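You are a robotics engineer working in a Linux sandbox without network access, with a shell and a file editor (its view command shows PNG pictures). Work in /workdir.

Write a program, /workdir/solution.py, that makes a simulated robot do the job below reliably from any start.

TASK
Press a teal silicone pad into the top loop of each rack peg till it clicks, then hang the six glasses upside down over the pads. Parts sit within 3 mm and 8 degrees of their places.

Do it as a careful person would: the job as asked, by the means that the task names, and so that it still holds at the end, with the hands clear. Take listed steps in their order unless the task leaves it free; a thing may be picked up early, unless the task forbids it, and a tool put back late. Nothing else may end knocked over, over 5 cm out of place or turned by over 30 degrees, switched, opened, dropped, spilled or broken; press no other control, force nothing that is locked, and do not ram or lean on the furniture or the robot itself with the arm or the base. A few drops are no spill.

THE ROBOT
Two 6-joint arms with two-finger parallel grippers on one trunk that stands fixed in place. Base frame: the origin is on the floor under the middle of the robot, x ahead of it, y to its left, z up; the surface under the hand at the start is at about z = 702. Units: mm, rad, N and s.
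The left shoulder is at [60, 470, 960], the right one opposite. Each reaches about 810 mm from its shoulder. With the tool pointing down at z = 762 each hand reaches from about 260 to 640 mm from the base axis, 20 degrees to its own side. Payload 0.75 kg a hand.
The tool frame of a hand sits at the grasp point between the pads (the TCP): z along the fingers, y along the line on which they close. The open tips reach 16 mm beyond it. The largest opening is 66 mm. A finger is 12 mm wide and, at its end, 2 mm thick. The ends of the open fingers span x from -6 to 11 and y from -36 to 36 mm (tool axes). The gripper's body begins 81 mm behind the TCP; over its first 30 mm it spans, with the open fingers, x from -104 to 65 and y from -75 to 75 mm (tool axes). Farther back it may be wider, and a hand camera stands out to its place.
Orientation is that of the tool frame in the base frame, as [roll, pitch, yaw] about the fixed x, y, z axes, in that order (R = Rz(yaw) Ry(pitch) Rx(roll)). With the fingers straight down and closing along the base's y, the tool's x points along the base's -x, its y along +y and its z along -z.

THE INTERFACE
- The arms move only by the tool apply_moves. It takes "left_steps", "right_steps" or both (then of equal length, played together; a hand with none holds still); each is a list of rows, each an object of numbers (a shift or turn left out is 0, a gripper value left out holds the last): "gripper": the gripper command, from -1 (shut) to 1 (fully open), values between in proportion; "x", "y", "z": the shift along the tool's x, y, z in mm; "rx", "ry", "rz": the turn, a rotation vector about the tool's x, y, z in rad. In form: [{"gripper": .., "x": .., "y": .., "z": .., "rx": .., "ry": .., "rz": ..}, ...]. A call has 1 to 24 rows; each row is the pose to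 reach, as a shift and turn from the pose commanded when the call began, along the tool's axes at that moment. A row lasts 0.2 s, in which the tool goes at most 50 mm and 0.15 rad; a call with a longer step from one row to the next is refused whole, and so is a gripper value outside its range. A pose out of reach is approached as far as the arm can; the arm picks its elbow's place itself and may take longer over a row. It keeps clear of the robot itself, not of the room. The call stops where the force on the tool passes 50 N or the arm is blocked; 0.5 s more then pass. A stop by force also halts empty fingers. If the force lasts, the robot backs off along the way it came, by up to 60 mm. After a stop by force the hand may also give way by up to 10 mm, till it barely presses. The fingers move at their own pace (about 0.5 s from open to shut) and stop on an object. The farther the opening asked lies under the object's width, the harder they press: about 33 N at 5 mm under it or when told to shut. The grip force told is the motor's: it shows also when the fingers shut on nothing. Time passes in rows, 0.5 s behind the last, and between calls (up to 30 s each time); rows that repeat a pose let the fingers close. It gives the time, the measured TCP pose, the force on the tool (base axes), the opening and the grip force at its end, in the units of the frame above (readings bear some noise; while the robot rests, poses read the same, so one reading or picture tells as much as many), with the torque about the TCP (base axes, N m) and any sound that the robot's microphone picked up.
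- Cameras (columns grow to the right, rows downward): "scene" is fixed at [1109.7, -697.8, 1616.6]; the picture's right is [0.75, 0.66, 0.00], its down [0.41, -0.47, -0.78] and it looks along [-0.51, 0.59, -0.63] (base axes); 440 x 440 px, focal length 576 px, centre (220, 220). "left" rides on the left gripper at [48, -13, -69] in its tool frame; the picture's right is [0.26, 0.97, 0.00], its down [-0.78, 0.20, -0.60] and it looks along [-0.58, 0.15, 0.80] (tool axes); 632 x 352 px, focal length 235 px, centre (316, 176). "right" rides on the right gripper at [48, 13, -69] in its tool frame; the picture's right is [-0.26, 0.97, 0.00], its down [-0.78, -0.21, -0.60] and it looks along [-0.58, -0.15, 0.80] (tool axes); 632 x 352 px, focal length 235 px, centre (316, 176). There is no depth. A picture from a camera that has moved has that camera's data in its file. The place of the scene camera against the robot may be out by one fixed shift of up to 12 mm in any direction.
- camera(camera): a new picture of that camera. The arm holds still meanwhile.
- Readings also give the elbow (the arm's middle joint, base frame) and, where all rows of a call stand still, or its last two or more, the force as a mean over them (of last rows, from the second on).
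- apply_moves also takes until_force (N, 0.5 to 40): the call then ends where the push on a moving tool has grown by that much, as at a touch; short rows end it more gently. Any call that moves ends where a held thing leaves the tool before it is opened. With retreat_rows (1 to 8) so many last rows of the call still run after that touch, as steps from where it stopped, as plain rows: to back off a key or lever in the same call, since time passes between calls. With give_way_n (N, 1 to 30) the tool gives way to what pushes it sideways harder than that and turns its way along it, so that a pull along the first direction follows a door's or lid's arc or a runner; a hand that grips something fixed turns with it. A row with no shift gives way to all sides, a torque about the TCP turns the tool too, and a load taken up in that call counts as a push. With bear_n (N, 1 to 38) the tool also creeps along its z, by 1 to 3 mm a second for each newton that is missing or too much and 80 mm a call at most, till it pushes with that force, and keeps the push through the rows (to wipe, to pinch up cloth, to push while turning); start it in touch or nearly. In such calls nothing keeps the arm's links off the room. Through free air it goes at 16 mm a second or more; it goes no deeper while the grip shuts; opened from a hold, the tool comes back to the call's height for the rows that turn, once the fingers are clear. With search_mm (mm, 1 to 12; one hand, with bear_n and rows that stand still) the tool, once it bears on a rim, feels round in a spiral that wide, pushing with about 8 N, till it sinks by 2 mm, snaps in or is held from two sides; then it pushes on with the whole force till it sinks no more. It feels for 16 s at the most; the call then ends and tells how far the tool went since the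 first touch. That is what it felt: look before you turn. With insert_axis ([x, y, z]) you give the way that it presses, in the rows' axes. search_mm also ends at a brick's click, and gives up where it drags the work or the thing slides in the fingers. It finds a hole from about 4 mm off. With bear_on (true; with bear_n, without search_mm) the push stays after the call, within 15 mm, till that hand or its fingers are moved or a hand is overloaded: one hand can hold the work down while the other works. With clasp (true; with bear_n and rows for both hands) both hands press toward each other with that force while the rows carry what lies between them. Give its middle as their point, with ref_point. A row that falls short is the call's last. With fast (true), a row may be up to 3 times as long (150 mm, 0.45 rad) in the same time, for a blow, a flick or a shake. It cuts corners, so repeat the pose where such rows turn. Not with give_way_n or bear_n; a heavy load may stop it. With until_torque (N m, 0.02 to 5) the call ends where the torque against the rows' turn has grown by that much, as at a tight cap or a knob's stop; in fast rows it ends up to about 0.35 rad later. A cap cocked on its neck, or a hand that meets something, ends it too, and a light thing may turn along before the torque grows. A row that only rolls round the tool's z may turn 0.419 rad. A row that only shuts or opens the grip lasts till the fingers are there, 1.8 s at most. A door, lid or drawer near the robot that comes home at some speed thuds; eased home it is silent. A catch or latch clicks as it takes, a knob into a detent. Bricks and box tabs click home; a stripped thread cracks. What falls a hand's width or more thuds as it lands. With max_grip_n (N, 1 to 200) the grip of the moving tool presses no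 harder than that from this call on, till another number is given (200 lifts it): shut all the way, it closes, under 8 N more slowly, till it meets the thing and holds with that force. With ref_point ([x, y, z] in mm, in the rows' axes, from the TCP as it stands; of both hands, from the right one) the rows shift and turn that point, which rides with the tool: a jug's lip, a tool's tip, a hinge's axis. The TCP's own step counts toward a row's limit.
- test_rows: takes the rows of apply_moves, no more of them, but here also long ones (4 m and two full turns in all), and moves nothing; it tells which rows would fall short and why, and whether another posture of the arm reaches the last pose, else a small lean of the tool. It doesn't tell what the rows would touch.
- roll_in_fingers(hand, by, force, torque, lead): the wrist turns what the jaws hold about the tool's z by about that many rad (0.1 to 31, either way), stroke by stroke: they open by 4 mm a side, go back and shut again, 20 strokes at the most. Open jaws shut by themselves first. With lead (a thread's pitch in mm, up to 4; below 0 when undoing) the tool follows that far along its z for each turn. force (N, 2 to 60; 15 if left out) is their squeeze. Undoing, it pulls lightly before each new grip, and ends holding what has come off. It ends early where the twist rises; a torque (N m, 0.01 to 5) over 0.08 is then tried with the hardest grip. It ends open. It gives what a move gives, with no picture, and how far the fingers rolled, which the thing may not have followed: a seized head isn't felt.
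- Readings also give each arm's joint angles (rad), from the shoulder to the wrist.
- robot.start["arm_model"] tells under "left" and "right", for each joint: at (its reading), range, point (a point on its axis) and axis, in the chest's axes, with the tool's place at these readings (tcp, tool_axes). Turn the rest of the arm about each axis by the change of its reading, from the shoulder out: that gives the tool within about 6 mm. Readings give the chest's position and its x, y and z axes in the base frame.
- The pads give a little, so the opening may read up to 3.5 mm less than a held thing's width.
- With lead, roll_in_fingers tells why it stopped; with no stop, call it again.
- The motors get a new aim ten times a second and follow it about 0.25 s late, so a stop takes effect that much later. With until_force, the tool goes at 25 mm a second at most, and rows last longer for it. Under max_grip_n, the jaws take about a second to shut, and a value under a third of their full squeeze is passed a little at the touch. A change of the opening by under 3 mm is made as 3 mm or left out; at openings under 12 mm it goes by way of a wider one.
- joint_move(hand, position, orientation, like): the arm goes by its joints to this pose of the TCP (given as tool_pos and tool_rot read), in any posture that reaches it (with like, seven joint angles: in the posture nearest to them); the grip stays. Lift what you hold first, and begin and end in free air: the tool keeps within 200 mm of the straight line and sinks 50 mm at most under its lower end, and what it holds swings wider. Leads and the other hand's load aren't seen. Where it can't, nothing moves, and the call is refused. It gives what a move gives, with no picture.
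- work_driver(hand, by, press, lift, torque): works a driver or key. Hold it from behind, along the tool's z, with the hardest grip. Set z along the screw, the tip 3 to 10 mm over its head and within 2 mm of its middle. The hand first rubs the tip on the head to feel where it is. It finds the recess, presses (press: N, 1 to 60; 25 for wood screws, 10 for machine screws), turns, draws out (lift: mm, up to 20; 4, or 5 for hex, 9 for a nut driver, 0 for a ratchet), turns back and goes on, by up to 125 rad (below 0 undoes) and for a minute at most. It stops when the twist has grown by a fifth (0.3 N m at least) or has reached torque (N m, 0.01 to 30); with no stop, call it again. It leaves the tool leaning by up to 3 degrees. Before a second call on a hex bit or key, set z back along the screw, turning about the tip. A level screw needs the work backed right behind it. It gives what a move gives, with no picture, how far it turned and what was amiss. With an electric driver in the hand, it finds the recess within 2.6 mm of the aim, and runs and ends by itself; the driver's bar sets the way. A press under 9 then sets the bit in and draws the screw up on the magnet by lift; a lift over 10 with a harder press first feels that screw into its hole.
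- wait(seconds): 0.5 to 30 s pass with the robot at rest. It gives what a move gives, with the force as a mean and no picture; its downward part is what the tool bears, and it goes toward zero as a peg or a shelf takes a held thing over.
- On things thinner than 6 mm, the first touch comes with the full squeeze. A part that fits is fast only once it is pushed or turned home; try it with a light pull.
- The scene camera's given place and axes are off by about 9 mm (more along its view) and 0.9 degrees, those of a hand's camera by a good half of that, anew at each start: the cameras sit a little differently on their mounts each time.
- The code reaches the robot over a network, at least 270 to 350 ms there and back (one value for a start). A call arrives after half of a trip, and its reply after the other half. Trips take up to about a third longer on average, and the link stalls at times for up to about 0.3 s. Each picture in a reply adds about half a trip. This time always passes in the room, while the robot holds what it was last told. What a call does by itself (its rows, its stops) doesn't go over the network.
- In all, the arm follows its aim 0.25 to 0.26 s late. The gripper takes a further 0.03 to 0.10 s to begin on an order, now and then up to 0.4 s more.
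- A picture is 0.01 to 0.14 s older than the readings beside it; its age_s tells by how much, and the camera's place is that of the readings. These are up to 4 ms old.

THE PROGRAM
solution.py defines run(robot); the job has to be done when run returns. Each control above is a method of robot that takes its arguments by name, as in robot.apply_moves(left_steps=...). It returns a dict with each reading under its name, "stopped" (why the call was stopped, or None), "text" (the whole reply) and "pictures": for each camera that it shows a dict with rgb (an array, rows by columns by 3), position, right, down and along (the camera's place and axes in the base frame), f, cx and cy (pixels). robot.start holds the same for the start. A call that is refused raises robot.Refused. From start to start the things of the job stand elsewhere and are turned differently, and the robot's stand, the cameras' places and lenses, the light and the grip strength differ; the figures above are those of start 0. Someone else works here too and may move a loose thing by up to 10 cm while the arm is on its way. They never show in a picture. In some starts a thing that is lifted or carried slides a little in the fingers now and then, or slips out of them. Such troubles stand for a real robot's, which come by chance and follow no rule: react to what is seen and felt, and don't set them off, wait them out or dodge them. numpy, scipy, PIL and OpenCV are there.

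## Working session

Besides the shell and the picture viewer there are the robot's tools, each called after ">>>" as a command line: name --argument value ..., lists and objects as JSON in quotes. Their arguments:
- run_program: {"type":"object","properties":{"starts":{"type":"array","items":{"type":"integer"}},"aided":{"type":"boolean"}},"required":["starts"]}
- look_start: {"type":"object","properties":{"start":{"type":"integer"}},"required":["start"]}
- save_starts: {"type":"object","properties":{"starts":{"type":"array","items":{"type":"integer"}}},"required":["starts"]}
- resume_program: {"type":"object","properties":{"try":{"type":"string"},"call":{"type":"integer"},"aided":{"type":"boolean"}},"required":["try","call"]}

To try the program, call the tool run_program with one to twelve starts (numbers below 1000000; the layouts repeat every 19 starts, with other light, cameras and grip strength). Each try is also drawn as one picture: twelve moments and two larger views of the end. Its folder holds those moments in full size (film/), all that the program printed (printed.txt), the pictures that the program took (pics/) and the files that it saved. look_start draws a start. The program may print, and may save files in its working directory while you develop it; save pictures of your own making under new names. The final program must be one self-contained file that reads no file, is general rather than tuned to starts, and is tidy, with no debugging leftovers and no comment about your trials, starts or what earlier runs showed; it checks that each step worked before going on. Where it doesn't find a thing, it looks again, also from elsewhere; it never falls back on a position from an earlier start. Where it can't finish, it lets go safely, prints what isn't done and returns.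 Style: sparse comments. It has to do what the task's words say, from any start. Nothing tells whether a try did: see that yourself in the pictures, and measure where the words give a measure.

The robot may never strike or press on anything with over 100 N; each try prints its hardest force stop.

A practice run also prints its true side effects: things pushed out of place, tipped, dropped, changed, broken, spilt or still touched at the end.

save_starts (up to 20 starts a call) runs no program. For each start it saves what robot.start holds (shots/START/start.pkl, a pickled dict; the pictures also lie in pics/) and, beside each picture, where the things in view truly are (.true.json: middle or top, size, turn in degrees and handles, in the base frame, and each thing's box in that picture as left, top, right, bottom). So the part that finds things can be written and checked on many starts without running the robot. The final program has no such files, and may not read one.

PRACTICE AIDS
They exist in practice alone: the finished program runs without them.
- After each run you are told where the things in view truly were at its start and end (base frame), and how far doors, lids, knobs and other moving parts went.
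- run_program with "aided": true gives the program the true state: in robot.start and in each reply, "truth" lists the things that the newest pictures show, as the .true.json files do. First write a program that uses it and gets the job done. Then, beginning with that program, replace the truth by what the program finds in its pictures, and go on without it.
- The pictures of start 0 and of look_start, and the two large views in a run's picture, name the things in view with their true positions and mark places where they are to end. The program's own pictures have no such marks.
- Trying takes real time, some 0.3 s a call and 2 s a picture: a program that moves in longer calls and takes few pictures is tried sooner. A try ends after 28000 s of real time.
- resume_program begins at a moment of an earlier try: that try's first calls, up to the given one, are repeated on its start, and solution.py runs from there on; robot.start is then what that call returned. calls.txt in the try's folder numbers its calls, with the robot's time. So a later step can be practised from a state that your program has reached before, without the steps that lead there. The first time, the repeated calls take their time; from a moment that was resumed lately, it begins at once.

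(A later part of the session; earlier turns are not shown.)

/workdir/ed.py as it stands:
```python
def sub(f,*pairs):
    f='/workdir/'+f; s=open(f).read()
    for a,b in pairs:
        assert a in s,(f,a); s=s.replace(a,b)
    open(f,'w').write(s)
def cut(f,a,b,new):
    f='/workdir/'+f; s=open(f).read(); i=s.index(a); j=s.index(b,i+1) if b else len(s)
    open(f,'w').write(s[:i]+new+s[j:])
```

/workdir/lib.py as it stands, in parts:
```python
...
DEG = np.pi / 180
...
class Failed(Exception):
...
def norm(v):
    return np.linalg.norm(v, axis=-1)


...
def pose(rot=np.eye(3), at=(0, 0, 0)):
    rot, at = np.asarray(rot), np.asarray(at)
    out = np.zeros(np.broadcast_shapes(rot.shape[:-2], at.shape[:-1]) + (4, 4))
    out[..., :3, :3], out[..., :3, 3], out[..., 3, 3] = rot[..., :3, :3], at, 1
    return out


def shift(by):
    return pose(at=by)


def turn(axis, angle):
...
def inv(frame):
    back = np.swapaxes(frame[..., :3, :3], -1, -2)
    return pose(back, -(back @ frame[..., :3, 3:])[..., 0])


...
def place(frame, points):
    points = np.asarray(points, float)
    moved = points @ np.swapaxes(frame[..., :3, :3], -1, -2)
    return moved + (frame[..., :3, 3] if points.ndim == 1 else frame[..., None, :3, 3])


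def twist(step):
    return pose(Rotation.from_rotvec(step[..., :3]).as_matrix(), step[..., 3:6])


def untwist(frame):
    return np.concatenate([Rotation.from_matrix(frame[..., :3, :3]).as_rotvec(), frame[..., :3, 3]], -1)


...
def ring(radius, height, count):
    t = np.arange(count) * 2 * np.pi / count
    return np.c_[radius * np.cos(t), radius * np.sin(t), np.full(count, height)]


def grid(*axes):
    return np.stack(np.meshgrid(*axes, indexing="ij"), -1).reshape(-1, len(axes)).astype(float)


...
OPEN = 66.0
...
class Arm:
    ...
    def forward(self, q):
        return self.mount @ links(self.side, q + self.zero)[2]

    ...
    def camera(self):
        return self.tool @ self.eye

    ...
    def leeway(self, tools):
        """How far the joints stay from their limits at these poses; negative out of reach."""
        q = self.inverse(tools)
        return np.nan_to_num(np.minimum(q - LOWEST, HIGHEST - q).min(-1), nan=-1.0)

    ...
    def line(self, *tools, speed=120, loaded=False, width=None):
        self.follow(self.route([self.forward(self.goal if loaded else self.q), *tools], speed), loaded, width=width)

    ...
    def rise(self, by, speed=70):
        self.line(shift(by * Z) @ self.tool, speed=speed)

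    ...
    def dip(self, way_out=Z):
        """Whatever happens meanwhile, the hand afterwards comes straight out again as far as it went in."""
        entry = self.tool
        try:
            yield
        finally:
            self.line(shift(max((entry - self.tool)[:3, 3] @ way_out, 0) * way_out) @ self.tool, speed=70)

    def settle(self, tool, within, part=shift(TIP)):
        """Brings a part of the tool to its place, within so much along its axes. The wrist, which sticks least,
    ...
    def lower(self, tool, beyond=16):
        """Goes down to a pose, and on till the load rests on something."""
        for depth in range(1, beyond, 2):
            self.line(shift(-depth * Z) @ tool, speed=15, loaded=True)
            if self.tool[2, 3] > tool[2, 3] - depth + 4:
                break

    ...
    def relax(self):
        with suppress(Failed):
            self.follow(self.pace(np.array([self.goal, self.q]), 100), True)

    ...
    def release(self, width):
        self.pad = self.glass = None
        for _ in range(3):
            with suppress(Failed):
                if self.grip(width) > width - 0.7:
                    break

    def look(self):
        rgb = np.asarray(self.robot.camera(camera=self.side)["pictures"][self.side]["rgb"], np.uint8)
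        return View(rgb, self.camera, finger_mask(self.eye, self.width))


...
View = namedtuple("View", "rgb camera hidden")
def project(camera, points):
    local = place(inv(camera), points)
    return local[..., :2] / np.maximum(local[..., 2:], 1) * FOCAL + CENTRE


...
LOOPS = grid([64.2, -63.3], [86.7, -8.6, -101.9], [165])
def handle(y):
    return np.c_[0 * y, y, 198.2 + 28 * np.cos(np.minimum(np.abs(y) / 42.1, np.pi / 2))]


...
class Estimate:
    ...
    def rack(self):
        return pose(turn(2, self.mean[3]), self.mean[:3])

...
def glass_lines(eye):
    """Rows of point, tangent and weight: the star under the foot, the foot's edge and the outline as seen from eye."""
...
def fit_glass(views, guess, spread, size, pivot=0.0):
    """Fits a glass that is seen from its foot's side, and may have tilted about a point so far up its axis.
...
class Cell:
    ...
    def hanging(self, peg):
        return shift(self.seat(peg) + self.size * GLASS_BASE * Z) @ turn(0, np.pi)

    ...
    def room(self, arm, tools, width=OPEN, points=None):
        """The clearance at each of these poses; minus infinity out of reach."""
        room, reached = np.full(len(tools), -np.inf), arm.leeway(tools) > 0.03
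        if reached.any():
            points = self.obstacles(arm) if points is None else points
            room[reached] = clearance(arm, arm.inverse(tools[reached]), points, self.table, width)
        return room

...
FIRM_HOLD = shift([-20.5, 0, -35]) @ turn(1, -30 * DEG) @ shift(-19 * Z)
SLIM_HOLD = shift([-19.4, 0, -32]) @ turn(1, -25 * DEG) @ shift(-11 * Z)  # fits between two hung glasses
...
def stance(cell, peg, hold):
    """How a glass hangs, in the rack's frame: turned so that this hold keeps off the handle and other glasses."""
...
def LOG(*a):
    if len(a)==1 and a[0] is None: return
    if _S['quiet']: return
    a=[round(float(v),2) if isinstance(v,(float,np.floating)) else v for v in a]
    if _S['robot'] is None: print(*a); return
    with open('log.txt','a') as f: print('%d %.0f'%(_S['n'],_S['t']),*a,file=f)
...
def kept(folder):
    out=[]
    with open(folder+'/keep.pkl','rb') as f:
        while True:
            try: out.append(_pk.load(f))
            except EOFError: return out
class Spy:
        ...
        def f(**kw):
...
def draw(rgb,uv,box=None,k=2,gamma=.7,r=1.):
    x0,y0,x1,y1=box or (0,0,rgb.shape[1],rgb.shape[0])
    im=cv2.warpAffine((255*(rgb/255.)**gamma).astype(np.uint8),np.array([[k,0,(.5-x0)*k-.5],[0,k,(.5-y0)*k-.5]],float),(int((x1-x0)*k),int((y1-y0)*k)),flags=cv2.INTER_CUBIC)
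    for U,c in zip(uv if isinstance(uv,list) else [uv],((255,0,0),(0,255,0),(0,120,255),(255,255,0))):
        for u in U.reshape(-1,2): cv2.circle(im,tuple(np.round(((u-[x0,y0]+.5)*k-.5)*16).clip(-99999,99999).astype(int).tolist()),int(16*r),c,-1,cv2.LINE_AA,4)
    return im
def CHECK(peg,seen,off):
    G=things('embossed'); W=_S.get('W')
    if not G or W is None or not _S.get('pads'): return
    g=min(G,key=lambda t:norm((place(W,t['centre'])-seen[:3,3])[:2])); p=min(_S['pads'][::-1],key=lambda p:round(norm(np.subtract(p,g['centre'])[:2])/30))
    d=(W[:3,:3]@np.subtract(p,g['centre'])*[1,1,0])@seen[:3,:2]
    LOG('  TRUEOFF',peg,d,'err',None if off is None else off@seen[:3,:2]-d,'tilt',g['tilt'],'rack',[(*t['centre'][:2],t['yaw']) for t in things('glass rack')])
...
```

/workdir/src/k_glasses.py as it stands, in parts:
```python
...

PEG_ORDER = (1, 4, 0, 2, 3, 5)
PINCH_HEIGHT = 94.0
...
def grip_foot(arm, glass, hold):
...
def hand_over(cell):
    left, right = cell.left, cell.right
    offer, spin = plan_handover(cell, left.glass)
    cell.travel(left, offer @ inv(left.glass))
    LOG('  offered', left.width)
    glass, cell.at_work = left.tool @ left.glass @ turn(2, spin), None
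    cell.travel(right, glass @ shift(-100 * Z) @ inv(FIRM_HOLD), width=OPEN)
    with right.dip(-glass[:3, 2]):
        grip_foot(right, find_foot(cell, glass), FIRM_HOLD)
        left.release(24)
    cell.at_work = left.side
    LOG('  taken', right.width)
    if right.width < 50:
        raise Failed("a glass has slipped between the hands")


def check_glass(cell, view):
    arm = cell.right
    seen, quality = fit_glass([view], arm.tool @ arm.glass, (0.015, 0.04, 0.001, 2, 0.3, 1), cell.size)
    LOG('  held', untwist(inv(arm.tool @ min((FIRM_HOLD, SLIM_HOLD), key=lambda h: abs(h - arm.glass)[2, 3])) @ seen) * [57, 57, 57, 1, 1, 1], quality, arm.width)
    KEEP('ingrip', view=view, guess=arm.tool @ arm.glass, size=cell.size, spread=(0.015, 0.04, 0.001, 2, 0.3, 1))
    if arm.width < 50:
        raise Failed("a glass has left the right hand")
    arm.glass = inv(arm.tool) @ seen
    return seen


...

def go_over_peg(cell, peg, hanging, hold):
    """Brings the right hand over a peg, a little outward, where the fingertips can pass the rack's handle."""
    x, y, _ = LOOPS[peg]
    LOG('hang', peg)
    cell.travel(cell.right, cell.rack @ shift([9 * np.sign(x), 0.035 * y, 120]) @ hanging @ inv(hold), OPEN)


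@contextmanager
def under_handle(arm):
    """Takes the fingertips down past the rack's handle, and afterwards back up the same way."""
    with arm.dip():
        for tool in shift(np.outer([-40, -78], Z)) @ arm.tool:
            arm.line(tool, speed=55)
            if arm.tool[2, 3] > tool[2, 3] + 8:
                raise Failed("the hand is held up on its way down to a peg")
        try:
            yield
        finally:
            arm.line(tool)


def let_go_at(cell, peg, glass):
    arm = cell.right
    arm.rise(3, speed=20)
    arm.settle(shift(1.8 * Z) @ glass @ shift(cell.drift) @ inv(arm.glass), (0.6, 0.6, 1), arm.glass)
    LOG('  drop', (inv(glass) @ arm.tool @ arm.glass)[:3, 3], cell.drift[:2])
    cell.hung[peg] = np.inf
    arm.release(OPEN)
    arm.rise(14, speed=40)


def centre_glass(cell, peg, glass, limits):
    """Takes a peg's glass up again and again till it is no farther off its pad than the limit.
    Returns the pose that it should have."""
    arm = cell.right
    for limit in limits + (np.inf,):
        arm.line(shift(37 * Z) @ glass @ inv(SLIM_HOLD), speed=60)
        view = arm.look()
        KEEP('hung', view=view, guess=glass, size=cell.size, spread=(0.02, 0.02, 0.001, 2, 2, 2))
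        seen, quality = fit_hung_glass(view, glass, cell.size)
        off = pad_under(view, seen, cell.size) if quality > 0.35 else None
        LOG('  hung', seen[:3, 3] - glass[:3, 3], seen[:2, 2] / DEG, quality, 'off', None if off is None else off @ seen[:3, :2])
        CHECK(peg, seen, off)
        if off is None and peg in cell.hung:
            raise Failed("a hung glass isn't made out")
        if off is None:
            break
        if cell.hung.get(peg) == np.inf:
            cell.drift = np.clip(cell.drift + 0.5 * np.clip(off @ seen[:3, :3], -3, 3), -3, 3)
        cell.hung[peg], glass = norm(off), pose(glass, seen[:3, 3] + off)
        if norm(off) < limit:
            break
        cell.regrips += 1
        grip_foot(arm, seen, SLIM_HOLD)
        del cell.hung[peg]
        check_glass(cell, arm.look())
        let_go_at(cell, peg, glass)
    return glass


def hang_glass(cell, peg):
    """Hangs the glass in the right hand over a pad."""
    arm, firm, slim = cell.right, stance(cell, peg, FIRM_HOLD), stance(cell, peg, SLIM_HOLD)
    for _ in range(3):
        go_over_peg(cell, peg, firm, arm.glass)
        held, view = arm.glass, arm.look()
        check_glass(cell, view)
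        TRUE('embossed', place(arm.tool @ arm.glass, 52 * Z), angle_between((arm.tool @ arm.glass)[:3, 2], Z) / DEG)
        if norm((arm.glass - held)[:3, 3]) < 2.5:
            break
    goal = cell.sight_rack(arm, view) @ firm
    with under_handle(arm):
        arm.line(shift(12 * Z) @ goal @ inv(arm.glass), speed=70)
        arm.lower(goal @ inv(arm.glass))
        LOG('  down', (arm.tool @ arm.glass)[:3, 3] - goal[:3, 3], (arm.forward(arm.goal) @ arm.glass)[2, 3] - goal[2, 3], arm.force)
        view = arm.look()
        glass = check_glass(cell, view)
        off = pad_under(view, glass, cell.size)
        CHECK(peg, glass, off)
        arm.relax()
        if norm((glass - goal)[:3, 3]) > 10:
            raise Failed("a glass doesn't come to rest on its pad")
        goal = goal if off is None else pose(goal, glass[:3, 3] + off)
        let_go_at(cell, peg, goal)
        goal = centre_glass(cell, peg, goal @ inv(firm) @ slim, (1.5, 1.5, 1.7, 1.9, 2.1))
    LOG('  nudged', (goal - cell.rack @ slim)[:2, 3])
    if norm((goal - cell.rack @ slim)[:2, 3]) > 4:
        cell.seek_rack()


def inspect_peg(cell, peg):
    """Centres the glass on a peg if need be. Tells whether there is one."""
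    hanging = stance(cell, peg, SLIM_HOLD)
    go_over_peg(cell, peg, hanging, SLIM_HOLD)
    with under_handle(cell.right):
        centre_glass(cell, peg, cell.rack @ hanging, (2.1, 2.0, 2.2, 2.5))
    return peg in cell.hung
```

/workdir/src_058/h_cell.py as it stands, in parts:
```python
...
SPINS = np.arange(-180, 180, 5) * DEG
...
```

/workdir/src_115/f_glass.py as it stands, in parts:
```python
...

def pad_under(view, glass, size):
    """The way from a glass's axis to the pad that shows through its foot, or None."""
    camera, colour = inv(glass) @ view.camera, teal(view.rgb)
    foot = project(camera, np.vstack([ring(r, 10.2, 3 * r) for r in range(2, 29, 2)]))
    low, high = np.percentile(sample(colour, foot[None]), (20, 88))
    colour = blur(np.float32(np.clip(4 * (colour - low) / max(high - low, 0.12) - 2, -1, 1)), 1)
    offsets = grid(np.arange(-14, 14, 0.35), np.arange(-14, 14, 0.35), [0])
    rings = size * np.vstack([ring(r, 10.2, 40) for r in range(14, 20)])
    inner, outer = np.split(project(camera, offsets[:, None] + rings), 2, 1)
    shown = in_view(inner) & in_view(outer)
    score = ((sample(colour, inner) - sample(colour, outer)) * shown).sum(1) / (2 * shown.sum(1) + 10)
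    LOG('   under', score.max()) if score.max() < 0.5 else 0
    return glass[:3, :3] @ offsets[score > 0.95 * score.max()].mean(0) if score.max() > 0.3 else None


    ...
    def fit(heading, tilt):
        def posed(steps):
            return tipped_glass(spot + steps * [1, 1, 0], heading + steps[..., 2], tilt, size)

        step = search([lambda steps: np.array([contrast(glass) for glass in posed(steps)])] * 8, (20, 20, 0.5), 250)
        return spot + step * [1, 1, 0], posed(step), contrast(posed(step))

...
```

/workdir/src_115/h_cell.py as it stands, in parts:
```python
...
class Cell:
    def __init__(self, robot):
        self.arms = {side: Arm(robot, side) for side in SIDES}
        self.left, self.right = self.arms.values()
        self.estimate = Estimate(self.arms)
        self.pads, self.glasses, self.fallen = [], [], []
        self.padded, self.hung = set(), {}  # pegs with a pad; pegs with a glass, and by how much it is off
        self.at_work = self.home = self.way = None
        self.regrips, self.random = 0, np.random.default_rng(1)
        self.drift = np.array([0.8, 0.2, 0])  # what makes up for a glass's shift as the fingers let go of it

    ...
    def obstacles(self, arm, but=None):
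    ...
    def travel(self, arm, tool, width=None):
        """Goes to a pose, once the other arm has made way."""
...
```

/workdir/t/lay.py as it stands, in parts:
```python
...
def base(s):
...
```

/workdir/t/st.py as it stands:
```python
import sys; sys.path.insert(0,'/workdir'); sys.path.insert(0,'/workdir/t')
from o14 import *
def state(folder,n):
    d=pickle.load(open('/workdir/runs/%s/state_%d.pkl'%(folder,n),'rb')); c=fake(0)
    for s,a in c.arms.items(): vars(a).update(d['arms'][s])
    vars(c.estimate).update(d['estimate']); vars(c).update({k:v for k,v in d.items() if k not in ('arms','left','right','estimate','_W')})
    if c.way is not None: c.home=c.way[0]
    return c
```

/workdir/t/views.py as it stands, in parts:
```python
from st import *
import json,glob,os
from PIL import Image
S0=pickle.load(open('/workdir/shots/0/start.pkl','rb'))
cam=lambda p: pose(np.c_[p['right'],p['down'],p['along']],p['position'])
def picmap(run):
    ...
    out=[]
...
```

```bash
cd /workdir && ./L 121 | awk '/hang 5/{f=1} f' | head -40; echo; ./L 123 | awk '/hang 3/{f=1} f' | head -16; sed -n 1,60p src/d_rack.py
```

```text
685 1494 hang 5
689 1508 held [-0.34 1.67 -0.01 -4.43 0.14 -1.62] 0.44 61.0
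689 1508 true 179.03 embossed [260.0, -270.0, 960.0] est-true [1.65 -0.74 -1.58] tilt 179 yaw 25.0
689 1508 hang 5
691 1511 held [-0.01 1.82 0. -4.52 0.6 -3.38] 0.51 61.0
691 1511 true 179.56 embossed [261.0, -271.0, 952.0] est-true [2.53 -1.4 0. ] tilt 179 yaw 25.0
696 1523 down [0.13 2.4 1.97] -3.0 [-3.9 0.4 13.6]
697 1523 held [0.68 1.85 -0.01 -4.5 0.87 -3.85] 0.54 61.0
697 1523 under 0.43
697 1523 TRUEOFF 5 [9. 2.] err [-1.63 0.46] tilt 180 rack [(383.0, -232.0, -124.0)]
703 1534 drop [2.55 -0.38 -1.71] [1.88 -0.1 ]
707 1540 hung [0.62 -0.61 0.47] [0.52 -0.1 ] 0.54 off [9.76 -0.56]
707 1540 TRUEOFF 5 [9.77 1.2 ] err [-0.02 -1.76] tilt 180 rack [(387.0, -237.0, -122.0)]
711 1549 at [0.17 0.01 -0.02 -0.08 -0.02 -0.35]
712 1551 gripw 63.4
713 1551 held [0.06 -0.71 0.04 1.34 0.66 -0.68] 0.59 63.4
717 1559 drop [3.01 -0.05 -1.72] [3. -0.37]
721 1564 hung [1.09 -1.29 0.17] [0.53 -0.47] 0.53 off [-1.58 0.17]
721 1564 TRUEOFF 5 [-1.89 1.2 ] err [0.31 -1.02] tilt 180 rack [(387.0, -237.0, -122.0)]
724 1572 at [0.1 -0.1 -0.16 -1.24 0.06 0.65]
725 1574 gripw 62.3
726 1574 held [0.24 -0.97 -0.01 -0.41 0.52 0.44] 0.53 62.3
729 1579 drop [2.02 -0.11 -1.87] [2.21 -0.29]
733 1585 hung [0.54 -1.02 0.12] [0.51 -0.15] 0.51 off [-1.1 0.27]
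733 1585 TRUEOFF 5 [-1.03 1.71] err [-0.07 -1.45] tilt 180 rack [(387.0, -237.0, -122.0)]
735 1591 nudged [6.83 -14.39]
737 1596 by pads [0. 0. 3.29 8.88 -2.12 0. ] [0.81]
737 1596 true glass rack [387.0, -237.0, 812.0] est-true [2.25 1.23 -1.46] tilt 0 yaw -122.0
739 1596 OFFS end [387.0, -237.0, 812.0] -122.0 0 mean [-0.98 -0.65] [[0, -1], [-1, 0], [-1, 0], [-1, -2], [-2, 0], [-2, -1]] 180

644 1436 hang 3
648 1449 held [-0.16 0.39 -0. -2.05 0.2 2.33] 0.57 59.2
648 1449 true 178.67 embossed [346.0, -119.0, 968.0] est-true [0.51 0.31 0.66] tilt 178 yaw 168.0
648 1449 hang 3
650 1452 held [-0.07 0.35 -0. -1.93 0.18 2.84] 0.62 59.2
650 1452 true 179.85 embossed [347.0, -118.0, 959.0] est-true [1.23 1.17 -0.94] tilt 180 yaw 168.0
655 1464 down [-0.39 3.3 1.2 ] -3.0 [-0.4 0.9 6.5]
656 1464 held [-0.12 -0.25 -0. -0.89 0.87 2.78] 0.64 59.2
656 1464 TRUEOFF 3 [3.57 3.5 ] err [-1.86 -0.45] tilt 179 rack [(381.0, -225.0, -114.0)]
661 1473 drop [1.22 -0.03 -2.81] [1.02 -0.01]
665 1480 hung [0.97 -0.43 1.87] [0.19 -0.04] 0.59 off [5.04 2.06]
665 1480 TRUEOFF 3 [5.95 2.15] err [-0.9 -0.09] tilt 180 rack [(384.0, -227.0, -116.0)]
668 1487 at [0.07 0.11 -0.09 0.02 0.33 0.08]
669 1489 gripw 60.8
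670 1489 held [-0.01 -0.26 -0.01 0.46 0.73 0.61] 0.61 60.8
677 1501 drop [3.14 0.53 -2.69] [2.52 1.02]
# ---- The rack: x across it, y along its handle, z up from the table

LOOPS = grid([64.2, -63.3], [86.7, -8.6, -101.9], [165])


def handle(y):
    return np.c_[0 * y, y, 198.2 + 28 * np.cos(np.minimum(np.abs(y) / 42.1, np.pi / 2))]


def rack_wires():
    """Rows of point, tangent and radius."""
    rows = []

    def wire(points, radius):
        points = np.asarray(points, float)
        rows.append(np.c_[(points[1:] + points[:-1]) / 2, unit(np.diff(points, axis=0)), [radius] * (len(points) - 1)])

    for loop in LOOPS:
        out = np.sign(loop[0]) * X
        knee, foot = loop - 8.5 * out - 1.5 * Z, loop - 23.2 * out + [3, 0, -130.3]
        for half in (-15.05 * Y, 15.05 * Y):
            wire(np.linspace(foot, knee, 11) + half, 1.25)
            wire(np.linspace(knee, loop, 3) + half, 1.25)
        t = np.linspace(0, np.pi, 11)[:, None]
        wire(loop + 15.6 * (Y * np.cos(t) + out * np.sin(t)), 1.25)
    for s in (-1, 1):
        wire(np.linspace((0.6 + 25.5 * s, -100, 29), (0.6 + 25.5 * s, 100, 29), 17), 1.6)
        wire(np.linspace((-45, 129.6 * s, 7.4), (45, 129.6 * s, 7.4), 7), 3)
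        for across_sign in (-1, 1):
            wire((ring(30.6, 7.4, 20)[:6] + [53.1, 98.9, 0]) * [across_sign, s, 1], 3)
        wire(np.linspace((0, 127.9 * s, 30), (0, 123.3 * s, 185), 11), 3.7)
        wire(handle(s * np.linspace(70, 110, 5)), 3.7)
    wire(handle(np.linspace(-50, 50, 11)), 3.7)
    return np.vstack(rows)


WIRES = rack_wires()


def gold(rgb):
    image = balanced(rgb)
    r, g, b = image.transpose(2, 0, 1)
    return np.clip(((r + g) / 2 - b - 0.5 * np.abs(0.85 * r - g)) / (image.mean(2) + 30), -0.05, 0.5)


def wire_scores(golden, cameras, sigma, wires=WIRES[::2]):
    image = np.clip(golden - 0.03, 0, 0.2)
    image = np.clip(blur(image, sigma) - blur(image, 3 * sigma), -0.1 / sigma, 0.1 / sigma)
    image[[0, -1]] = image[:, [0, -1]] = 0
    return sample(image, project(cameras, wires[:, :3])).sum(1)


def match_wires(golden, camera, reach):
    pixels, normals = across(camera, WIRES[:, :3], WIRES[:, 3:6])
    depth = place(inv(camera), WIRES[:, :3])[:, 2]
    use = (depth > 30) & in_view(pixels) & (norm(np.cross(unit(WIRES[:, :3] - camera[:3, 3]), WIRES[:, 3:6])) > 0.2)
    use[0] |= not use.any()
    pixels, normals = pixels[use], normals[use]
    width = np.hypot(np.minimum(WIRES[use, 6] * FOCAL / np.maximum(depth[use], 30), 12) * 0.9, 0.8)
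    steps, taps = np.linspace(-1, 1, 41) * (reach + 0.3 * width)[:, None], np.linspace(-3, 3, 13)
```

```bash
cd /workdir && grep -a stance runs/121_*/log.txt runs/123_*/log.txt | cut -d: -f2 | paste - - ; for r in 121 123; do grep -a -E "hang |TRUEOFF|drop" runs/${r}_*/log.txt | awk '/hang /{printf "\n%s p%s ",$1,$4} /drop/{printf "DROP "} /TRUEOFF/{gsub(/[][(),]/,""); printf "(%d %d %d) ",$(NF-2),$(NF-1),$NF}'; done; cat t/o52.py
```

```text
359 775 stance 1 0.0 11.54 0.67	359 775 stance 1 0.0 14.9 0.72
408 893 stance 4 0.0 11.09 0.75	408 893 stance 4 0.0 14.53 0.74
457 1009 stance 0 31.25 3.89 0.54	457 1009 stance 0 23.75 5.03 0.54
523 1154 stance 2 -30.0 1.8 0.8	523 1154 stance 2 -25.0 3.76 0.87
598 1308 stance 3 -31.25 3.32 0.56	598 1308 stance 3 -23.75 5.03 0.68
685 1494 stance 5 30.0 1.8 0.89	685 1494 stance 5 23.75 3.72 0.82
406 895 stance 1 0.0 11.68 0.67	406 895 stance 1 0.0 15.23 0.71
456 1010 stance 4 0.0 11.25 0.62	456 1010 stance 4 0.0 14.87 0.63
522 1154 stance 0 31.25 2.77 0.55	522 1154 stance 0 25.0 4.02 0.55
587 1304 stance 2 -31.25 0.7 0.78	587 1304 stance 2 -25.0 3.13 0.85
644 1436 stance 3 -31.25 2.25 0.42	644 1436 stance 3 -25.0 3.98 0.54
763 1678 stance 5 28.75 0.14 0.78	763 1678 stance 5 25.0 2.55 0.73

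359 p1 
365 p1 (381 -232 -124) DROP (381 -232 -124) 
408 p4 (381 -231 -124) DROP (381 -231 -124) 
457 p0 (380 -230 -123) DROP (378 -229 -122) DROP (377 -229 -122) 
523 p2 (377 -229 -122) DROP (375 -227 -123) DROP (375 -227 -123) DROP (375 -227 -123) 
598 p3 (377 -227 -124) DROP (379 -229 -125) DROP (379 -229 -125) DROP (381 -230 -125) 
685 p5 
689 p5 (383 -232 -124) DROP (387 -237 -122) DROP (387 -237 -122) DROP (387 -237 -122) 
406 p1 (382 -227 -115) DROP (382 -227 -115) 
456 p4 (383 -227 -115) DROP (383 -227 -115) DROP (383 -227 -115) 
522 p0 (382 -227 -114) DROP (380 -225 -114) DROP (380 -225 -114) 
587 p2 
592 p2 (380 -225 -114) DROP (379 -225 -114) 
644 p3 
648 p3 (381 -225 -114) DROP (384 -227 -116) DROP (386 -229 -117) DROP (389 -230 -118) DROP (391 -231 -118) 
763 p5 (391 -231 -118) DROP (395 -234 -116) DROP (397 -235 -115) DROP (397 -235 -115) from views import *
rec=[]
def follow(self,path,loaded=False,rest=2,width=None):
    if self.glass is not None:
        T=self.forward(np.array(path)); a=T[:,:3,:3]@unit(np.cross(Y,self.glass[:3,2])); h=place(T@self.glass,GLASS_POINTS)[...,2].min(1)
        rec.append('%s g%.2f h%d n%d'%(self.side[0],np.abs(a[:,2]).max(),h.max()-c.table,len(path)))
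    self.q=self.goal=path[-1]
    if width is not None: self.width=width
Arm.follow=follow
lib.LOG=lambda *a: rec.append('EFF%.2f'%a[1]) if 'detour' in str(a[0]) else rec.append('%d %d %d %d %d e%.2f'%a[1:7]) if a[0]=='handover' else 0
for d in sorted(glob.glob('/workdir/runs/109*'))[int(sys.argv[1])::2]:
    run=os.path.basename(d); done=set()
    for n in states(run):
        c=state(run,n); c.random=np.random.default_rng(n)
        if len(c.padded)<6 or not c.glasses or c.right.glass is not None or len(c.hung) in done or c.left.glass is not None: continue
        done.add(len(c.hung)); rec.clear(); t0=time.time()
        try:
            spot=c.glasses.pop(np.argmin(nearest(c.glasses,SHOULDER['left']))); arm,grip=go_over_glass(c,spot); arm.glass=inv(grip)@shift(spot); arm.width=4
            if angle_between(arm.tool[:3,2],-Z)>24*DEG: set_aside(c,arm); done.discard(len(c.hung))
            else:
                left,right=c.left,c.right; offer,spin=plan_handover(c,left.glass); c.travel(left,offer@inv(left.glass))
                glass,c.at_work=left.tool@left.glass@turn(2,spin),None
                c.travel(right,glass@shift(-100*Z)@inv(FIRM_HOLD),width=OPEN); right.glass=FIRM_HOLD; right.width=62; left.glass=None; c.at_work='left'
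                go_over_peg(c,[p for p in PEG_ORDER if p not in c.hung][0],FIRM_HOLD)
        except Failed as e: rec.append(e)
        print(run[9:],n,len(c.hung),*rec,'%.0fs'%(time.time()-t0),sep=' | ',flush=True)
```

```bash
cd /workdir && cat t/views.py; cat > t/o63.py <<'E'
from views import *
c=state('109_start110',332)
for order in ((1,4,0,2,3,5),(2,5,1,4,0,3),(0,3,1,4,2,5)):
    c.hung={}; print(order)
    for p in order:
        stance(c,p,FIRM_HOLD); stance(c,p,SLIM_HOLD); c.hung[p]=0
print('all')
for p in range(6): stance(c,p,SLIM_HOLD)
E
python build.py; cd t; python o63.py | paste -s | sed 's/\t(/\n(/g; s/\tall/\nall/' | sed 's/stance//g'
```

```text
from st import *
import json,glob,os
from PIL import Image
S0=pickle.load(open('/workdir/shots/0/start.pkl','rb'))
cam=lambda p: pose(np.c_[p['right'],p['down'],p['along']],p['position'])
def picmap(run):
    d='/workdir/runs/'+run
    calls=[int(l.split()[0]) for l in open(d+'/calls.txt') if 'camera' in l]
    pics=sorted([p for p in glob.glob(d+'/pics/*.png') if not os.path.basename(p).startswith('000')],key=lambda p:int(os.path.basename(p).split('_')[0]))
    return dict(zip(calls[::-1],pics[::-1]))
def states(run): return sorted(int(f.split('_')[-1][:-4]) for f in glob.glob('/workdir/runs/%s/state_*.pkl'%run))
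def views(run,c,a,b):
    out=[]
    for n,f in sorted(picmap(run).items()):
        side=f.split('_')[-1][:-4]
        if not a<=n<=b or side=='scene': continue
        j=json.load(open(f[:-3]+'json')); p=S0['pictures'][side]
        tool=pose(Rotation.from_euler("xyz", S0[side + "_tool_rot"]).as_matrix(),S0[side+'_tool_pos'])
        arm=c.arms[side]; q=inverse(side,cam(j)@inv(cam(p))@tool)
        if np.isnan(q).any(): continue
        out.append((n,side,View(np.array(Image.open(f).convert('RGB')),arm.forward(q)@arm.eye,finger_mask(arm.eye,66))))
    return out
(1, 4, 0, 2, 3, 5)
(2, 5, 1, 4, 0, 3)
(0, 3, 1, 4, 2, 5)
all
```

```bash
cd /workdir && cat t/st.py; sed -i 's/^c=state/lib.LOG=lambda *a: print("p%d %.0f r%.1f e%.2f"%a[1:],end=" | ")\nc=state/; s/print(order)/print("\\n",order)/' t/o63.py; cd t; python o63.py
```

```text
import sys; sys.path.insert(0,'/workdir'); sys.path.insert(0,'/workdir/t')
from o14 import *
def state(folder,n):
    d=pickle.load(open('/workdir/runs/%s/state_%d.pkl'%(folder,n),'rb')); c=fake(0)
    for s,a in c.arms.items(): vars(a).update(d['arms'][s])
    vars(c.estimate).update(d['estimate']); vars(c).update({k:v for k,v in d.items() if k not in ('arms','left','right','estimate','_W')})
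    if c.way is not None: c.home=c.way[0]
    return c

 (1, 4, 0, 2, 3, 5)
p1 0 r11.5 e0.67 | p1 0 r14.9 e0.72 | p4 0 r11.1 e0.74 | p4 0 r14.5 e0.74 | p0 31 r3.9 e0.54 | p0 24 r5.0 e0.54 | p2 -30 r1.8 e0.81 | p2 -24 r3.7 e0.88 | p3 -31 r3.3 e0.56 | p3 -24 r5.0 e0.68 | p5 30 r1.8 e0.86 | p5 24 r3.7 e0.80 | 
 (2, 5, 1, 4, 0, 3)
p2 0 r13.9 e0.86 | p2 0 r19.2 e0.91 | p5 0 r13.4 e0.64 | p5 0 r18.3 e0.63 | p1 31 r3.0 e0.76 | p1 28 r4.1 e0.78 | p4 -31 r3.0 e0.43 | p4 -24 r3.7 e0.53 | p0 31 r3.9 e0.54 | p0 24 r5.0 e0.54 | p3 -31 r3.3 e0.56 | p3 -24 r5.0 e0.68 | 
 (0, 3, 1, 4, 2, 5)
p0 0 r13.9 e0.42 | p0 0 r19.2 e0.46 | p3 0 r13.4 e0.65 | p3 0 r18.3 e0.67 | p1 -34 r4.5 e0.61 | p1 -26 r5.4 e0.67 | p4 32 r4.4 e0.80 | p4 24 r5.0 e0.87 | p2 -30 r1.8 e0.81 | p2 -24 r3.7 e0.88 | p5 30 r1.8 e0.86 | p5 24 r3.7 e0.80 | all
p0 24 r5.0 e0.54 | p1 18 r1.4 e0.76 | p2 -24 r3.7 e0.88 | p3 -24 r5.0 e0.68 | p4 -18 r1.4 e0.59 | p5 24 r3.7 e0.80 | 
```

```bash
cd /workdir && cat > t/o64.py <<'E'
from views import *
ims=[]
for r,lo in (('116',600),('109_start110',407)):
    K=[k for k in kept(glob.glob('/workdir/runs/%s*'%r)[0]) if k['tag']=='hung' and k['n']>lo]
    for k in K[:2]:
        v=View(*k['view']); t=min([t for t in k['truth'] if 'emboss' in t['name']],key=lambda t:norm(place(k['W'],t['centre'])-k['guess'][:3,3]))
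        print(r,k['n'],t,place(inv(k['guess'])@k['W'],t['centre']))
        fits=[]
        for tilt in (-40,-30,-20,-10,10,20,30,40):
            g=k['guess']@shift((52-abs(tilt)/8)*Z)@turn(1,tilt*DEG)@shift(-52*Z)
            g,q=fit_glass([v],g,(0.05,0.06,0.001,4,4,3),k['size'],52)
            g,q=fit_glass([v],g,(0.02,0.02,0.001,1.5,1.5,1.5),k['size'],52)
            fits.append((g,q)); print('   ',tilt,untwist(shift(-52*Z)@inv(k['guess'])@g@shift(52*Z))*[57,57,57,1,1,1],round(q,2))
        g,q=max(fits,key=lambda f:f[1])
        ims.append(draw(v.rgb,[project(inv(k['guess'])@v.camera,ring(34.75,5,40)),project(inv(g)@v.camera,k['size']*glass_lines(place(inv(g),v.camera[:3,3]))[:,:3])],None,1,r=.8))
ims.append(0*ims[0]); Image.fromarray(np.vstack([np.hstack(ims[i:i+2]) for i in range(0,4,2)])).save("/tmp/b.png")
E
cd t; time python o64.py
```

```text
116 640 {'name': 'embossed glass', 'centre': [375.0, -126.0, 837.0], 'size': [83.0, 83.0, 104.0], 'yaw': -77.0, 'tilt': 139, 'foot_top_z': [760.0, 913.0]} [ 0.98  4.31 46.34]
    -40 [  1.66 -31.7    0.58  -4.3   -5.37  -7.76] 0.27
    -30 [  1.43 -30.75   0.39  -5.53  -5.81  -8.05] 0.27
    -20 [ -2.34 -23.41  -0.42  -1.36  -3.62  -6.1 ] 0.23
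    -10 [-3.59 -2.27 -0.39  5.3  -6.64  1.3 ] 0.24
    10 [ 1.64  5.44 -0.16 -0.96 -3.65  6.88] 0.26
    20 [-7.26 18.01  1.28  2.44  0.06  1.65] 0.26
    30 [-17.26  34.4    4.85   1.61   1.95  -5.43] 0.48
    40 [  6.17  48.68  -2.26 -16.53  -9.66  -5.23] 0.59
116 744 {'name': 'embossed glass', 'centre': [372.0, -129.0, 836.0], 'size': [83.0, 83.0, 104.0], 'yaw': -76.0, 'tilt': 142, 'foot_top_z': [760.0, 913.0]} [-0.73  4.11 47.34]
    -40 [  0.61 -32.85   0.24  -5.6   -5.29  -9.11] 0.27
    -30 [ -0.62 -31.22  -0.2   -4.41  -3.92  -9.91] 0.29
    -20 [ -4.48 -20.46  -0.76  -0.36  -2.13  -8.12] 0.22
    -10 [  3.05  -5.98   0.16 -13.82  -4.63   2.09] 0.25
    10 [ 0.66  7.04 -0.05 -2.22 -1.88  4.46] 0.28
    20 [-12.9   31.34   2.3    0.85   3.39  -6.52] 0.43
    30 [-12.99  31.43   3.43   0.31   3.02  -5.69] 0.42
    40 [  7.07  49.26  -2.56  -2.53  -0.78 -17.89] 0.53
109_start110 454 {'name': 'embossed glass', 'centre': [321.0, -199.0, 834.0], 'size': [83.0, 83.0, 104.0], 'yaw': 36.0, 'tilt': 159, 'foot_top_z': [770.0, 899.0]} [-5.75  0.03 49.24]
    -40 [ -0.13 -33.37  -0.05   9.07  -0.98  -4.67] 0.21
    -30 [ -0.05 -33.56  -0.05   9.04  -1.02  -5.07] 0.21
    -20 [ -4.08 -16.94  -0.71  -7.99  -5.51  -7.55] 0.29
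    -10 [ -3.61  -5.75  -0.34 -10.15  -3.57  -2.51] 0.29
    10 [-6.56 15.83  0.62 -7.31 -1.02 -2.96] 0.46
    20 [-6.44 21.47  1.13 -5.59 -1.44 -4.71] 0.54
    30 [-6.34 21.51  1.67 -5.66 -1.51 -4.58] 0.53
    40 [-6.17 21.66  2.42 -5.74 -1.5  -4.45] 0.52
real	0m7.693s
user	0m7.046s
sys	0m0.769s
```

View /tmp/b.png

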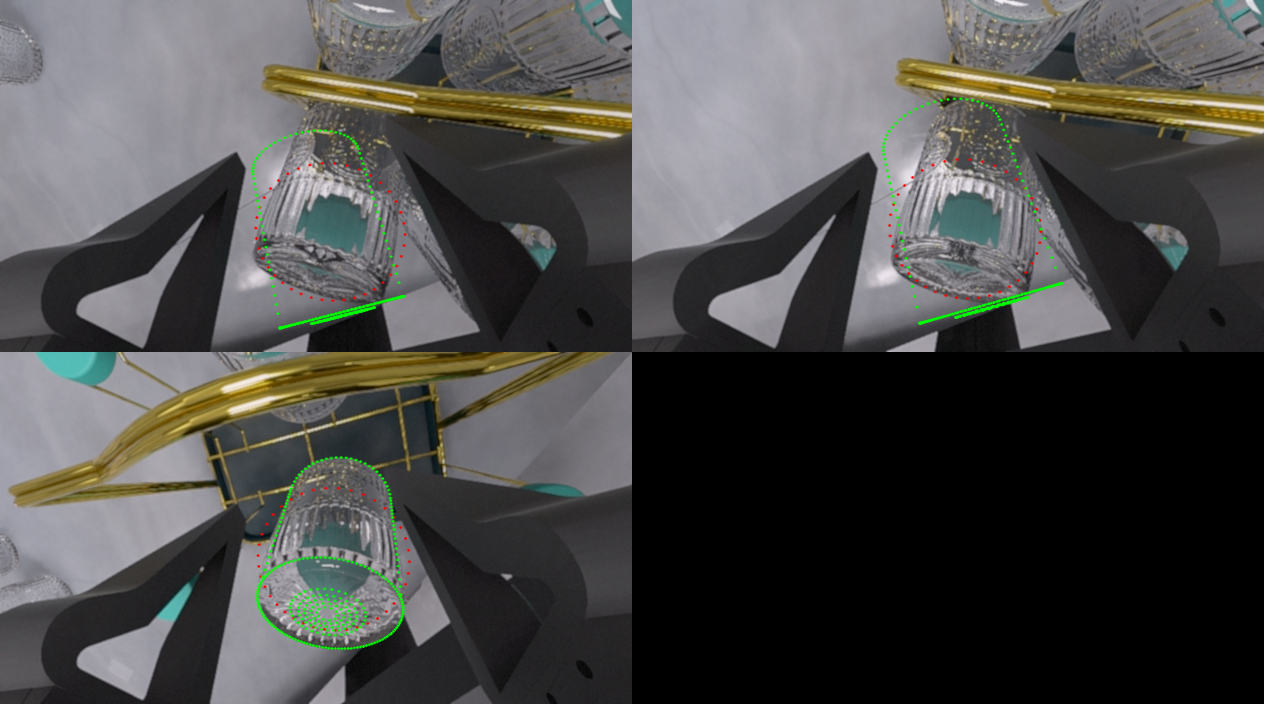

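```bash
cd /workdir && cat > t/o65.py <<'E'
from views import *
lib.LOG=lambda *a:0
for run,n in (('110',332),('112',378),('117',342)):
  c=state('109_start'+run,n); c.hung={}; print(run)
  for p in (2,5,1,4,0,3):
    g=c.rack@stance(c,p,SLIM_HOLD); out=[]; base=c.rack@c.hanging(p)@turn(2,np.pi*(LOOPS[p,0]>0))
    for tilt,az in ((20,0),(38,0),(38,25),(38,-25)):
        M=base@turn(2,az*DEG)@shift((52-tilt/8)*Z)@turn(1,tilt*DEG)@shift(-52*Z)@turn(2,-az*DEG)@inv(base)
        T=np.array([M@g@shift(-b*Z)@inv(SLIM_HOLD) for b in (37,0)])
        out.append('e%.2f r%.0f'%(c.right.leeway(T).min(),c.room(c.right,T).min()))
    print(p,*out,sep=' | '); c.hung[p]=0
E
cd t; python o65.py; grep -n "^HAND\|^LOWEST\|^HIGHEST\|^SPINS\|FOREARM" ../src/a_geometry.py | head
```

```text
110
2 | e0.54 r20 | e0.25 r19 | e0.42 r11 | e0.15 r9
5 | e0.74 r16 | e0.77 r-14 | e0.68 r-6 | e0.59 r-16
1 | e0.62 r7 | e0.38 r8 | e0.55 r-8 | e0.24 r5
4 | e0.76 r5 | e0.78 r6 | e0.70 r6 | e0.83 r-10
0 | e0.37 r6 | e0.13 r8 | e0.35 r-10 | e-1.00 r-inf
3 | e0.68 r6 | e0.58 r8 | e0.47 r6 | e0.68 r-10
112
2 | e0.49 r19 | e0.19 r20 | e0.35 r11 | e0.10 r7
5 | e0.65 r19 | e0.64 r-8 | e0.81 r3 | e0.47 r-8
1 | e0.59 r4 | e0.30 r6 | e0.48 r-10 | e0.15 r6
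4 | e0.62 r4 | e0.88 r6 | e0.80 r7 | e0.70 r-10
0 | e0.37 r5 | e0.06 r7 | e0.33 r-10 | e-1.00 r-inf
3 | e0.69 r5 | e0.68 r7 | e0.58 r6 | e0.76 r-10
117
2 | e0.73 r20 | e0.48 r19 | e0.66 r11 | e0.35 r10
5 | e0.75 r20 | e0.51 r4 | e0.37 r7 | e0.69 r1
1 | e0.66 r7 | e0.52 r8 | e0.63 r-8 | e0.40 r5
4 | e0.66 r5 | e0.53 r6 | e0.41 r6 | e0.64 r-10
0 | e0.36 r6 | e0.21 r8 | e0.39 r-10 | e-1.00 r-inf
3 | e0.37 r6 | e0.24 r8 | e-1.00 r-inf | e0.41 r-10
13:SPINS = np.arange(-180, 180, 5) * DEG
110:UPPER_ARM, FOREARM, HAND = np.array([59.55, 0, 300]), 300.0, 199.7
111:LOWEST = np.array([-3.05, -1.815, 0.3, -3.05, 0.2, -3.05])
112:HIGHEST = np.array([3.05, 1.22, 3.1, 3.05, 2.199, 3.05])
119:    wrist = elbow @ turn(1, q[2]) @ shift(FOREARM * Z)
127:    cos = (norm(w) ** 2 - upper ** 2 - FOREARM ** 2) / (2 * upper * FOREARM)
129:    lift = np.arctan2(norm(w[..., :2]), w[..., 2]) - np.arctan2(FOREARM * np.sin(bend), upper + FOREARM * cos)
```

```bash
cd /workdir && cp -r src src_125 && python - <<'E'
from ed import *
sub('src/f_glass.py',('''def pad_under(''','''def fit_tilted_glass(view, guess, size):
    """Fits a glass that hangs with its foot tipped outward, as after a fall onto its peg."""
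    fits = []
    for tilt in grid([-0.25, 0, 0.25], [0.3, 0.5], [0], [0], [0], [47]):
        rough, _ = fit_glass([view], guess @ twist(tilt) @ shift(-52 * Z), (0.05, 0.05, 0.001, 3, 3, 1.5), size, 52)
        fits.append(fit_glass([view], rough, (0.02, 0.02, 0.001, 1.5, 1.5, 1), size, 52))
    return max(fits, key=lambda fit: fit[1])


def pad_under('''))
sub('src/k_glasses.py',
('PEG_ORDER = (1, 4, 0, 2, 3, 5)','PEG_ORDER = (2, 5, 1, 4, 0, 3)'),
('left.release(24)','left.release(34)'),
('''def go_over_peg(cell, peg, hanging, hold):
    """Brings the right hand over a peg, a little outward, where the fingertips can pass the rack's handle."""
    x, y, _ = LOOPS[peg]
    LOG('hang', peg)
    cell.travel(cell.right, cell.rack @ shift([9 * np.sign(x), 0.035 * y, 120]) @ hanging @ inv(hold), OPEN)
''','''def go_over_peg(cell, hanging, hold):
    LOG('hang', np.argmin(norm((LOOPS - hanging[:3, 3])[:, :2])))
    cell.travel(cell.right, cell.rack @ shift(120 * Z) @ hanging @ inv(hold), OPEN)
'''),
('''def under_handle(arm):
    """Takes the fingertips down past the rack's handle, and afterwards back up the same way."""
    with arm.dip():
        for tool in shift(np.outer([-40, -78], Z)) @ arm.tool:
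''','''def under_handle(cell, peg):
    """Takes the fingers down past the rack's handle, a little outward, and afterwards back up the same way."""
    arm, (x, y, _) = cell.right, LOOPS[peg]
    with arm.dip():
        for tool in shift(grid([9 * np.sign(x)], [0.035 * y], [-32, -78]) @ cell.rack[:3, :3].T) @ arm.tool:
'''),
('''def let_go_at(cell, peg, glass):
    arm = cell.right
    arm.rise(3, speed=20)
    arm.settle(shift(1.8 * Z) @ glass @ shift(cell.drift) @ inv(arm.glass), (0.6, 0.6, 1), arm.glass)
''','''def let_go_at(cell, peg, glass):
    arm = cell.right
    arm.rise(3, speed=20)
    arm.settle(shift(1.8 * Z) @ glass @ inv(arm.glass), (0.6, 0.6, 1), arm.glass)
'''),
('''def centre_glass(cell, peg, glass, limits):''','''def straighten_glass(cell, peg, view, goal):
    """Sets a glass straight that hangs tilted on its peg. Tells whether there was one."""
    arm, (glass, quality) = cell.right, fit_tilted_glass(view, goal, cell.size)
    LOG('  tilted', untwist(inv(goal) @ glass) * [57, 57, 57, 1, 1, 1], quality)
    if quality < 0.37:
        return False
    turns, points = SPINS[28:45], cell.obstacles(arm, but=peg)
    ways = np.array([glass @ shift(-37 * Z), glass, goal])[:, None] @ turn(2, turns)
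    room = np.min([cell.room(arm, stage @ inv(SLIM_HOLD), points=points) for stage in ways], 0)
    if room.max() < -8:
        raise Failed("a glass hangs tilted where the hand can't get at it")
    _, glass, goal = ways[:, np.argmax(np.minimum(room, 5) - np.abs(turns))]
    for share in (1, 0.5):
        arm.line(glass @ shift(-37 * Z) @ inv(SLIM_HOLD), speed=60)
        view = arm.look()
        glass, quality = fit_glass([view], glass, share * np.array([0.05, 0.05, 0.001, 3, 3, 3]), cell.size)
        LOG('  tilted', untwist(inv(goal) @ glass) * [57, 57, 57, 1, 1, 1], quality, room.max())
    if quality < 0.4:
        return False
    cell.regrips += 1
    grip_foot(arm, glass, SLIM_HOLD)
    arm.line(*np.array([glass, goal]) @ shift(-9 * Z) @ inv(SLIM_HOLD), speed=50)
    set_on_pad(cell, peg, goal)
    return True


def centre_glass(cell, peg, glass, limits):'''),
('''    arm = cell.right
    for limit in limits + (np.inf,):''','''    arm, regripped = cell.right, False
    for limit in limits + (np.inf,):'''),
('''        if off is None and peg in cell.hung:
''','''        if off is None and straighten_glass(cell, peg, view, glass):
            continue
        if off is None and peg in cell.hung:
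'''),
('''        if cell.hung.get(peg) == np.inf:
            cell.drift = np.clip(cell.drift + 0.5 * np.clip(off @ seen[:3, :3], -3, 3), -3, 3)
''','''        if regripped:
            cell.drift = np.clip(cell.drift + 0.4 * np.clip(off @ seen[:3, :3], -3, 3), -2.2, 2.2)
'''),
('''        cell.regrips += 1
        grip_foot(arm, seen, SLIM_HOLD)
        del cell.hung[peg]
        check_glass(cell, arm.look())
        let_go_at(cell, peg, glass)
''','''        cell.regrips, regripped = cell.regrips + 1, True
        grip_foot(arm, seen, SLIM_HOLD)
        del cell.hung[peg]
        check_glass(cell, arm.look())
        let_go_at(cell, peg, glass @ shift(cell.drift))
'''),
('go_over_peg(cell, peg, firm, arm.glass)','go_over_peg(cell, firm, arm.glass)'),
('go_over_peg(cell, peg, hanging, SLIM_HOLD)','go_over_peg(cell, hanging, SLIM_HOLD)'),
('with under_handle(cell.right):','with under_handle(cell, peg):'),
('''def straighten_glass(''','''def set_on_pad(cell, peg, goal):
    """Lowers the held glass onto a pad, and lets go of it right over that. Returns the pose that it should have."""
    arm = cell.right
    arm.lower(goal @ inv(arm.glass))
    LOG('  down', (arm.tool @ arm.glass)[:3, 3] - goal[:3, 3], (arm.forward(arm.goal) @ arm.glass)[2, 3] - goal[2, 3], arm.force)
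    view = arm.look()
    glass = check_glass(cell, view)
    off = pad_under(view, glass, cell.size)
    CHECK(peg, glass, off)
    arm.relax()
    if norm((glass - goal)[:3, 3]) > 10:
        raise Failed("a glass doesn't come to rest on its pad")
    goal = goal if off is None else pose(goal, glass[:3, 3] + off)
    let_go_at(cell, peg, goal)
    return goal


def straighten_glass('''),
('''    grip_foot(arm, glass, SLIM_HOLD)
    arm.line(*np''','''    grip_foot(arm, glass, SLIM_HOLD)
    cell.hung.pop(peg, None)
    arm.line(*np'''),
)
cut('src/k_glasses.py','    with under_handle(arm):\n',"        goal = centre_glass(cell, peg, goal @",'''    with under_handle(cell, peg):
        arm.line(shift(12 * Z) @ goal @ inv(arm.glass), speed=70)
        goal = set_on_pad(cell, peg, goal)
''')
sub('src/h_cell.py',('np.array([0.8, 0.2, 0])','np.array([1.0, 0.1, 0])'))
E
python build.py; sed -n '/^def hang_glass/,$p' src/k_glasses.py; grep -a -E "SAVED|FAILED" runs/116*/log.txt | tail -12;  grep -a -E "SAVED|FAILED" runs/109_start110/log.txt | sed -n '12,24p'
```

```text
def hang_glass(cell, peg):
    """Hangs the glass in the right hand over a pad."""
    arm, firm, slim = cell.right, stance(cell, peg, FIRM_HOLD), stance(cell, peg, SLIM_HOLD)
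    for _ in range(3):
        go_over_peg(cell, firm, arm.glass)
        held, view = arm.glass, arm.look()
        check_glass(cell, view)
        TRUE('embossed', place(arm.tool @ arm.glass, 52 * Z), angle_between((arm.tool @ arm.glass)[:3, 2], Z) / DEG)
        if norm((arm.glass - held)[:3, 3]) < 2.5:
            break
    goal = cell.sight_rack(arm, view) @ firm
    with under_handle(cell, peg):
        arm.line(shift(12 * Z) @ goal @ inv(arm.glass), speed=70)
        goal = set_on_pad(cell, peg, goal)
        goal = centre_glass(cell, peg, goal @ inv(firm) @ slim, (1.5, 1.5, 1.7, 1.9, 2.1))
    LOG('  nudged', (goal - cell.rack @ slim)[:2, 3])
    if norm((goal - cell.rack @ slim)[:2, 3]) > 4:
        cell.seek_rack()


def inspect_peg(cell, peg):
    """Centres the glass on a peg if need be. Tells whether there is one."""
    hanging = stance(cell, peg, SLIM_HOLD)
    go_over_peg(cell, hanging, SLIM_HOLD)
    with under_handle(cell, peg):
        centre_glass(cell, peg, cell.rack @ hanging, (2.1, 2.0, 2.2, 2.5))
    return peg in cell.hung
587 1302 SAVED 587 hang_next_glass
676 1516 FAILED the hand is held up on its way down to a peg
676 1516 SAVED 676 hang_next_glass
688 1548 FAILED the hand is held up on its way down to a peg
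688 1548 SAVED 688 hang_next_glass
692 1563 FAILED the right arm was stopped in row 15 (right hand): the held thing left the tool; the commanded pose is now the measured one
692 1563 SAVED 692 hang_next_glass
746 1681 FAILED a glass lies where no hand can get at it
746 1681 SAVED 746 hang_next_glass
805 1816 FAILED a glass lies where no hand can get at it
805 1816 SAVED 805 hang_next_glass
864 1952 FAILED a glass lies where no hand can get at it
263 580 SAVED 263 fit_next_pad
284 621 SAVED 284 fit_next_pad
304 659 SAVED 304 fit_next_pad
332 712 SAVED 332 fit_next_pad
332 712 SAVED 332 hang_next_glass
374 814 SAVED 374 hang_next_glass
407 899 FAILED the right arm was stopped in row 23 (right hand): the held thing left the tool; the commanded pose is now the measured one
407 899 SAVED 407 hang_next_glass
491 1096 FAILED the right arm was stopped in row 9 (right hand): the force on the tool passed its limit at 52 N (the readings are from after the stop); the commanded pose is now the measured one
491 1096 SAVED 491 hang_next_glass
507 1133 FAILED a glass doesn't come to rest on its pad
507 1133 SAVED 507 hang_next_glass
521 1169 FAILED a glass doesn't come to rest on its pad
```

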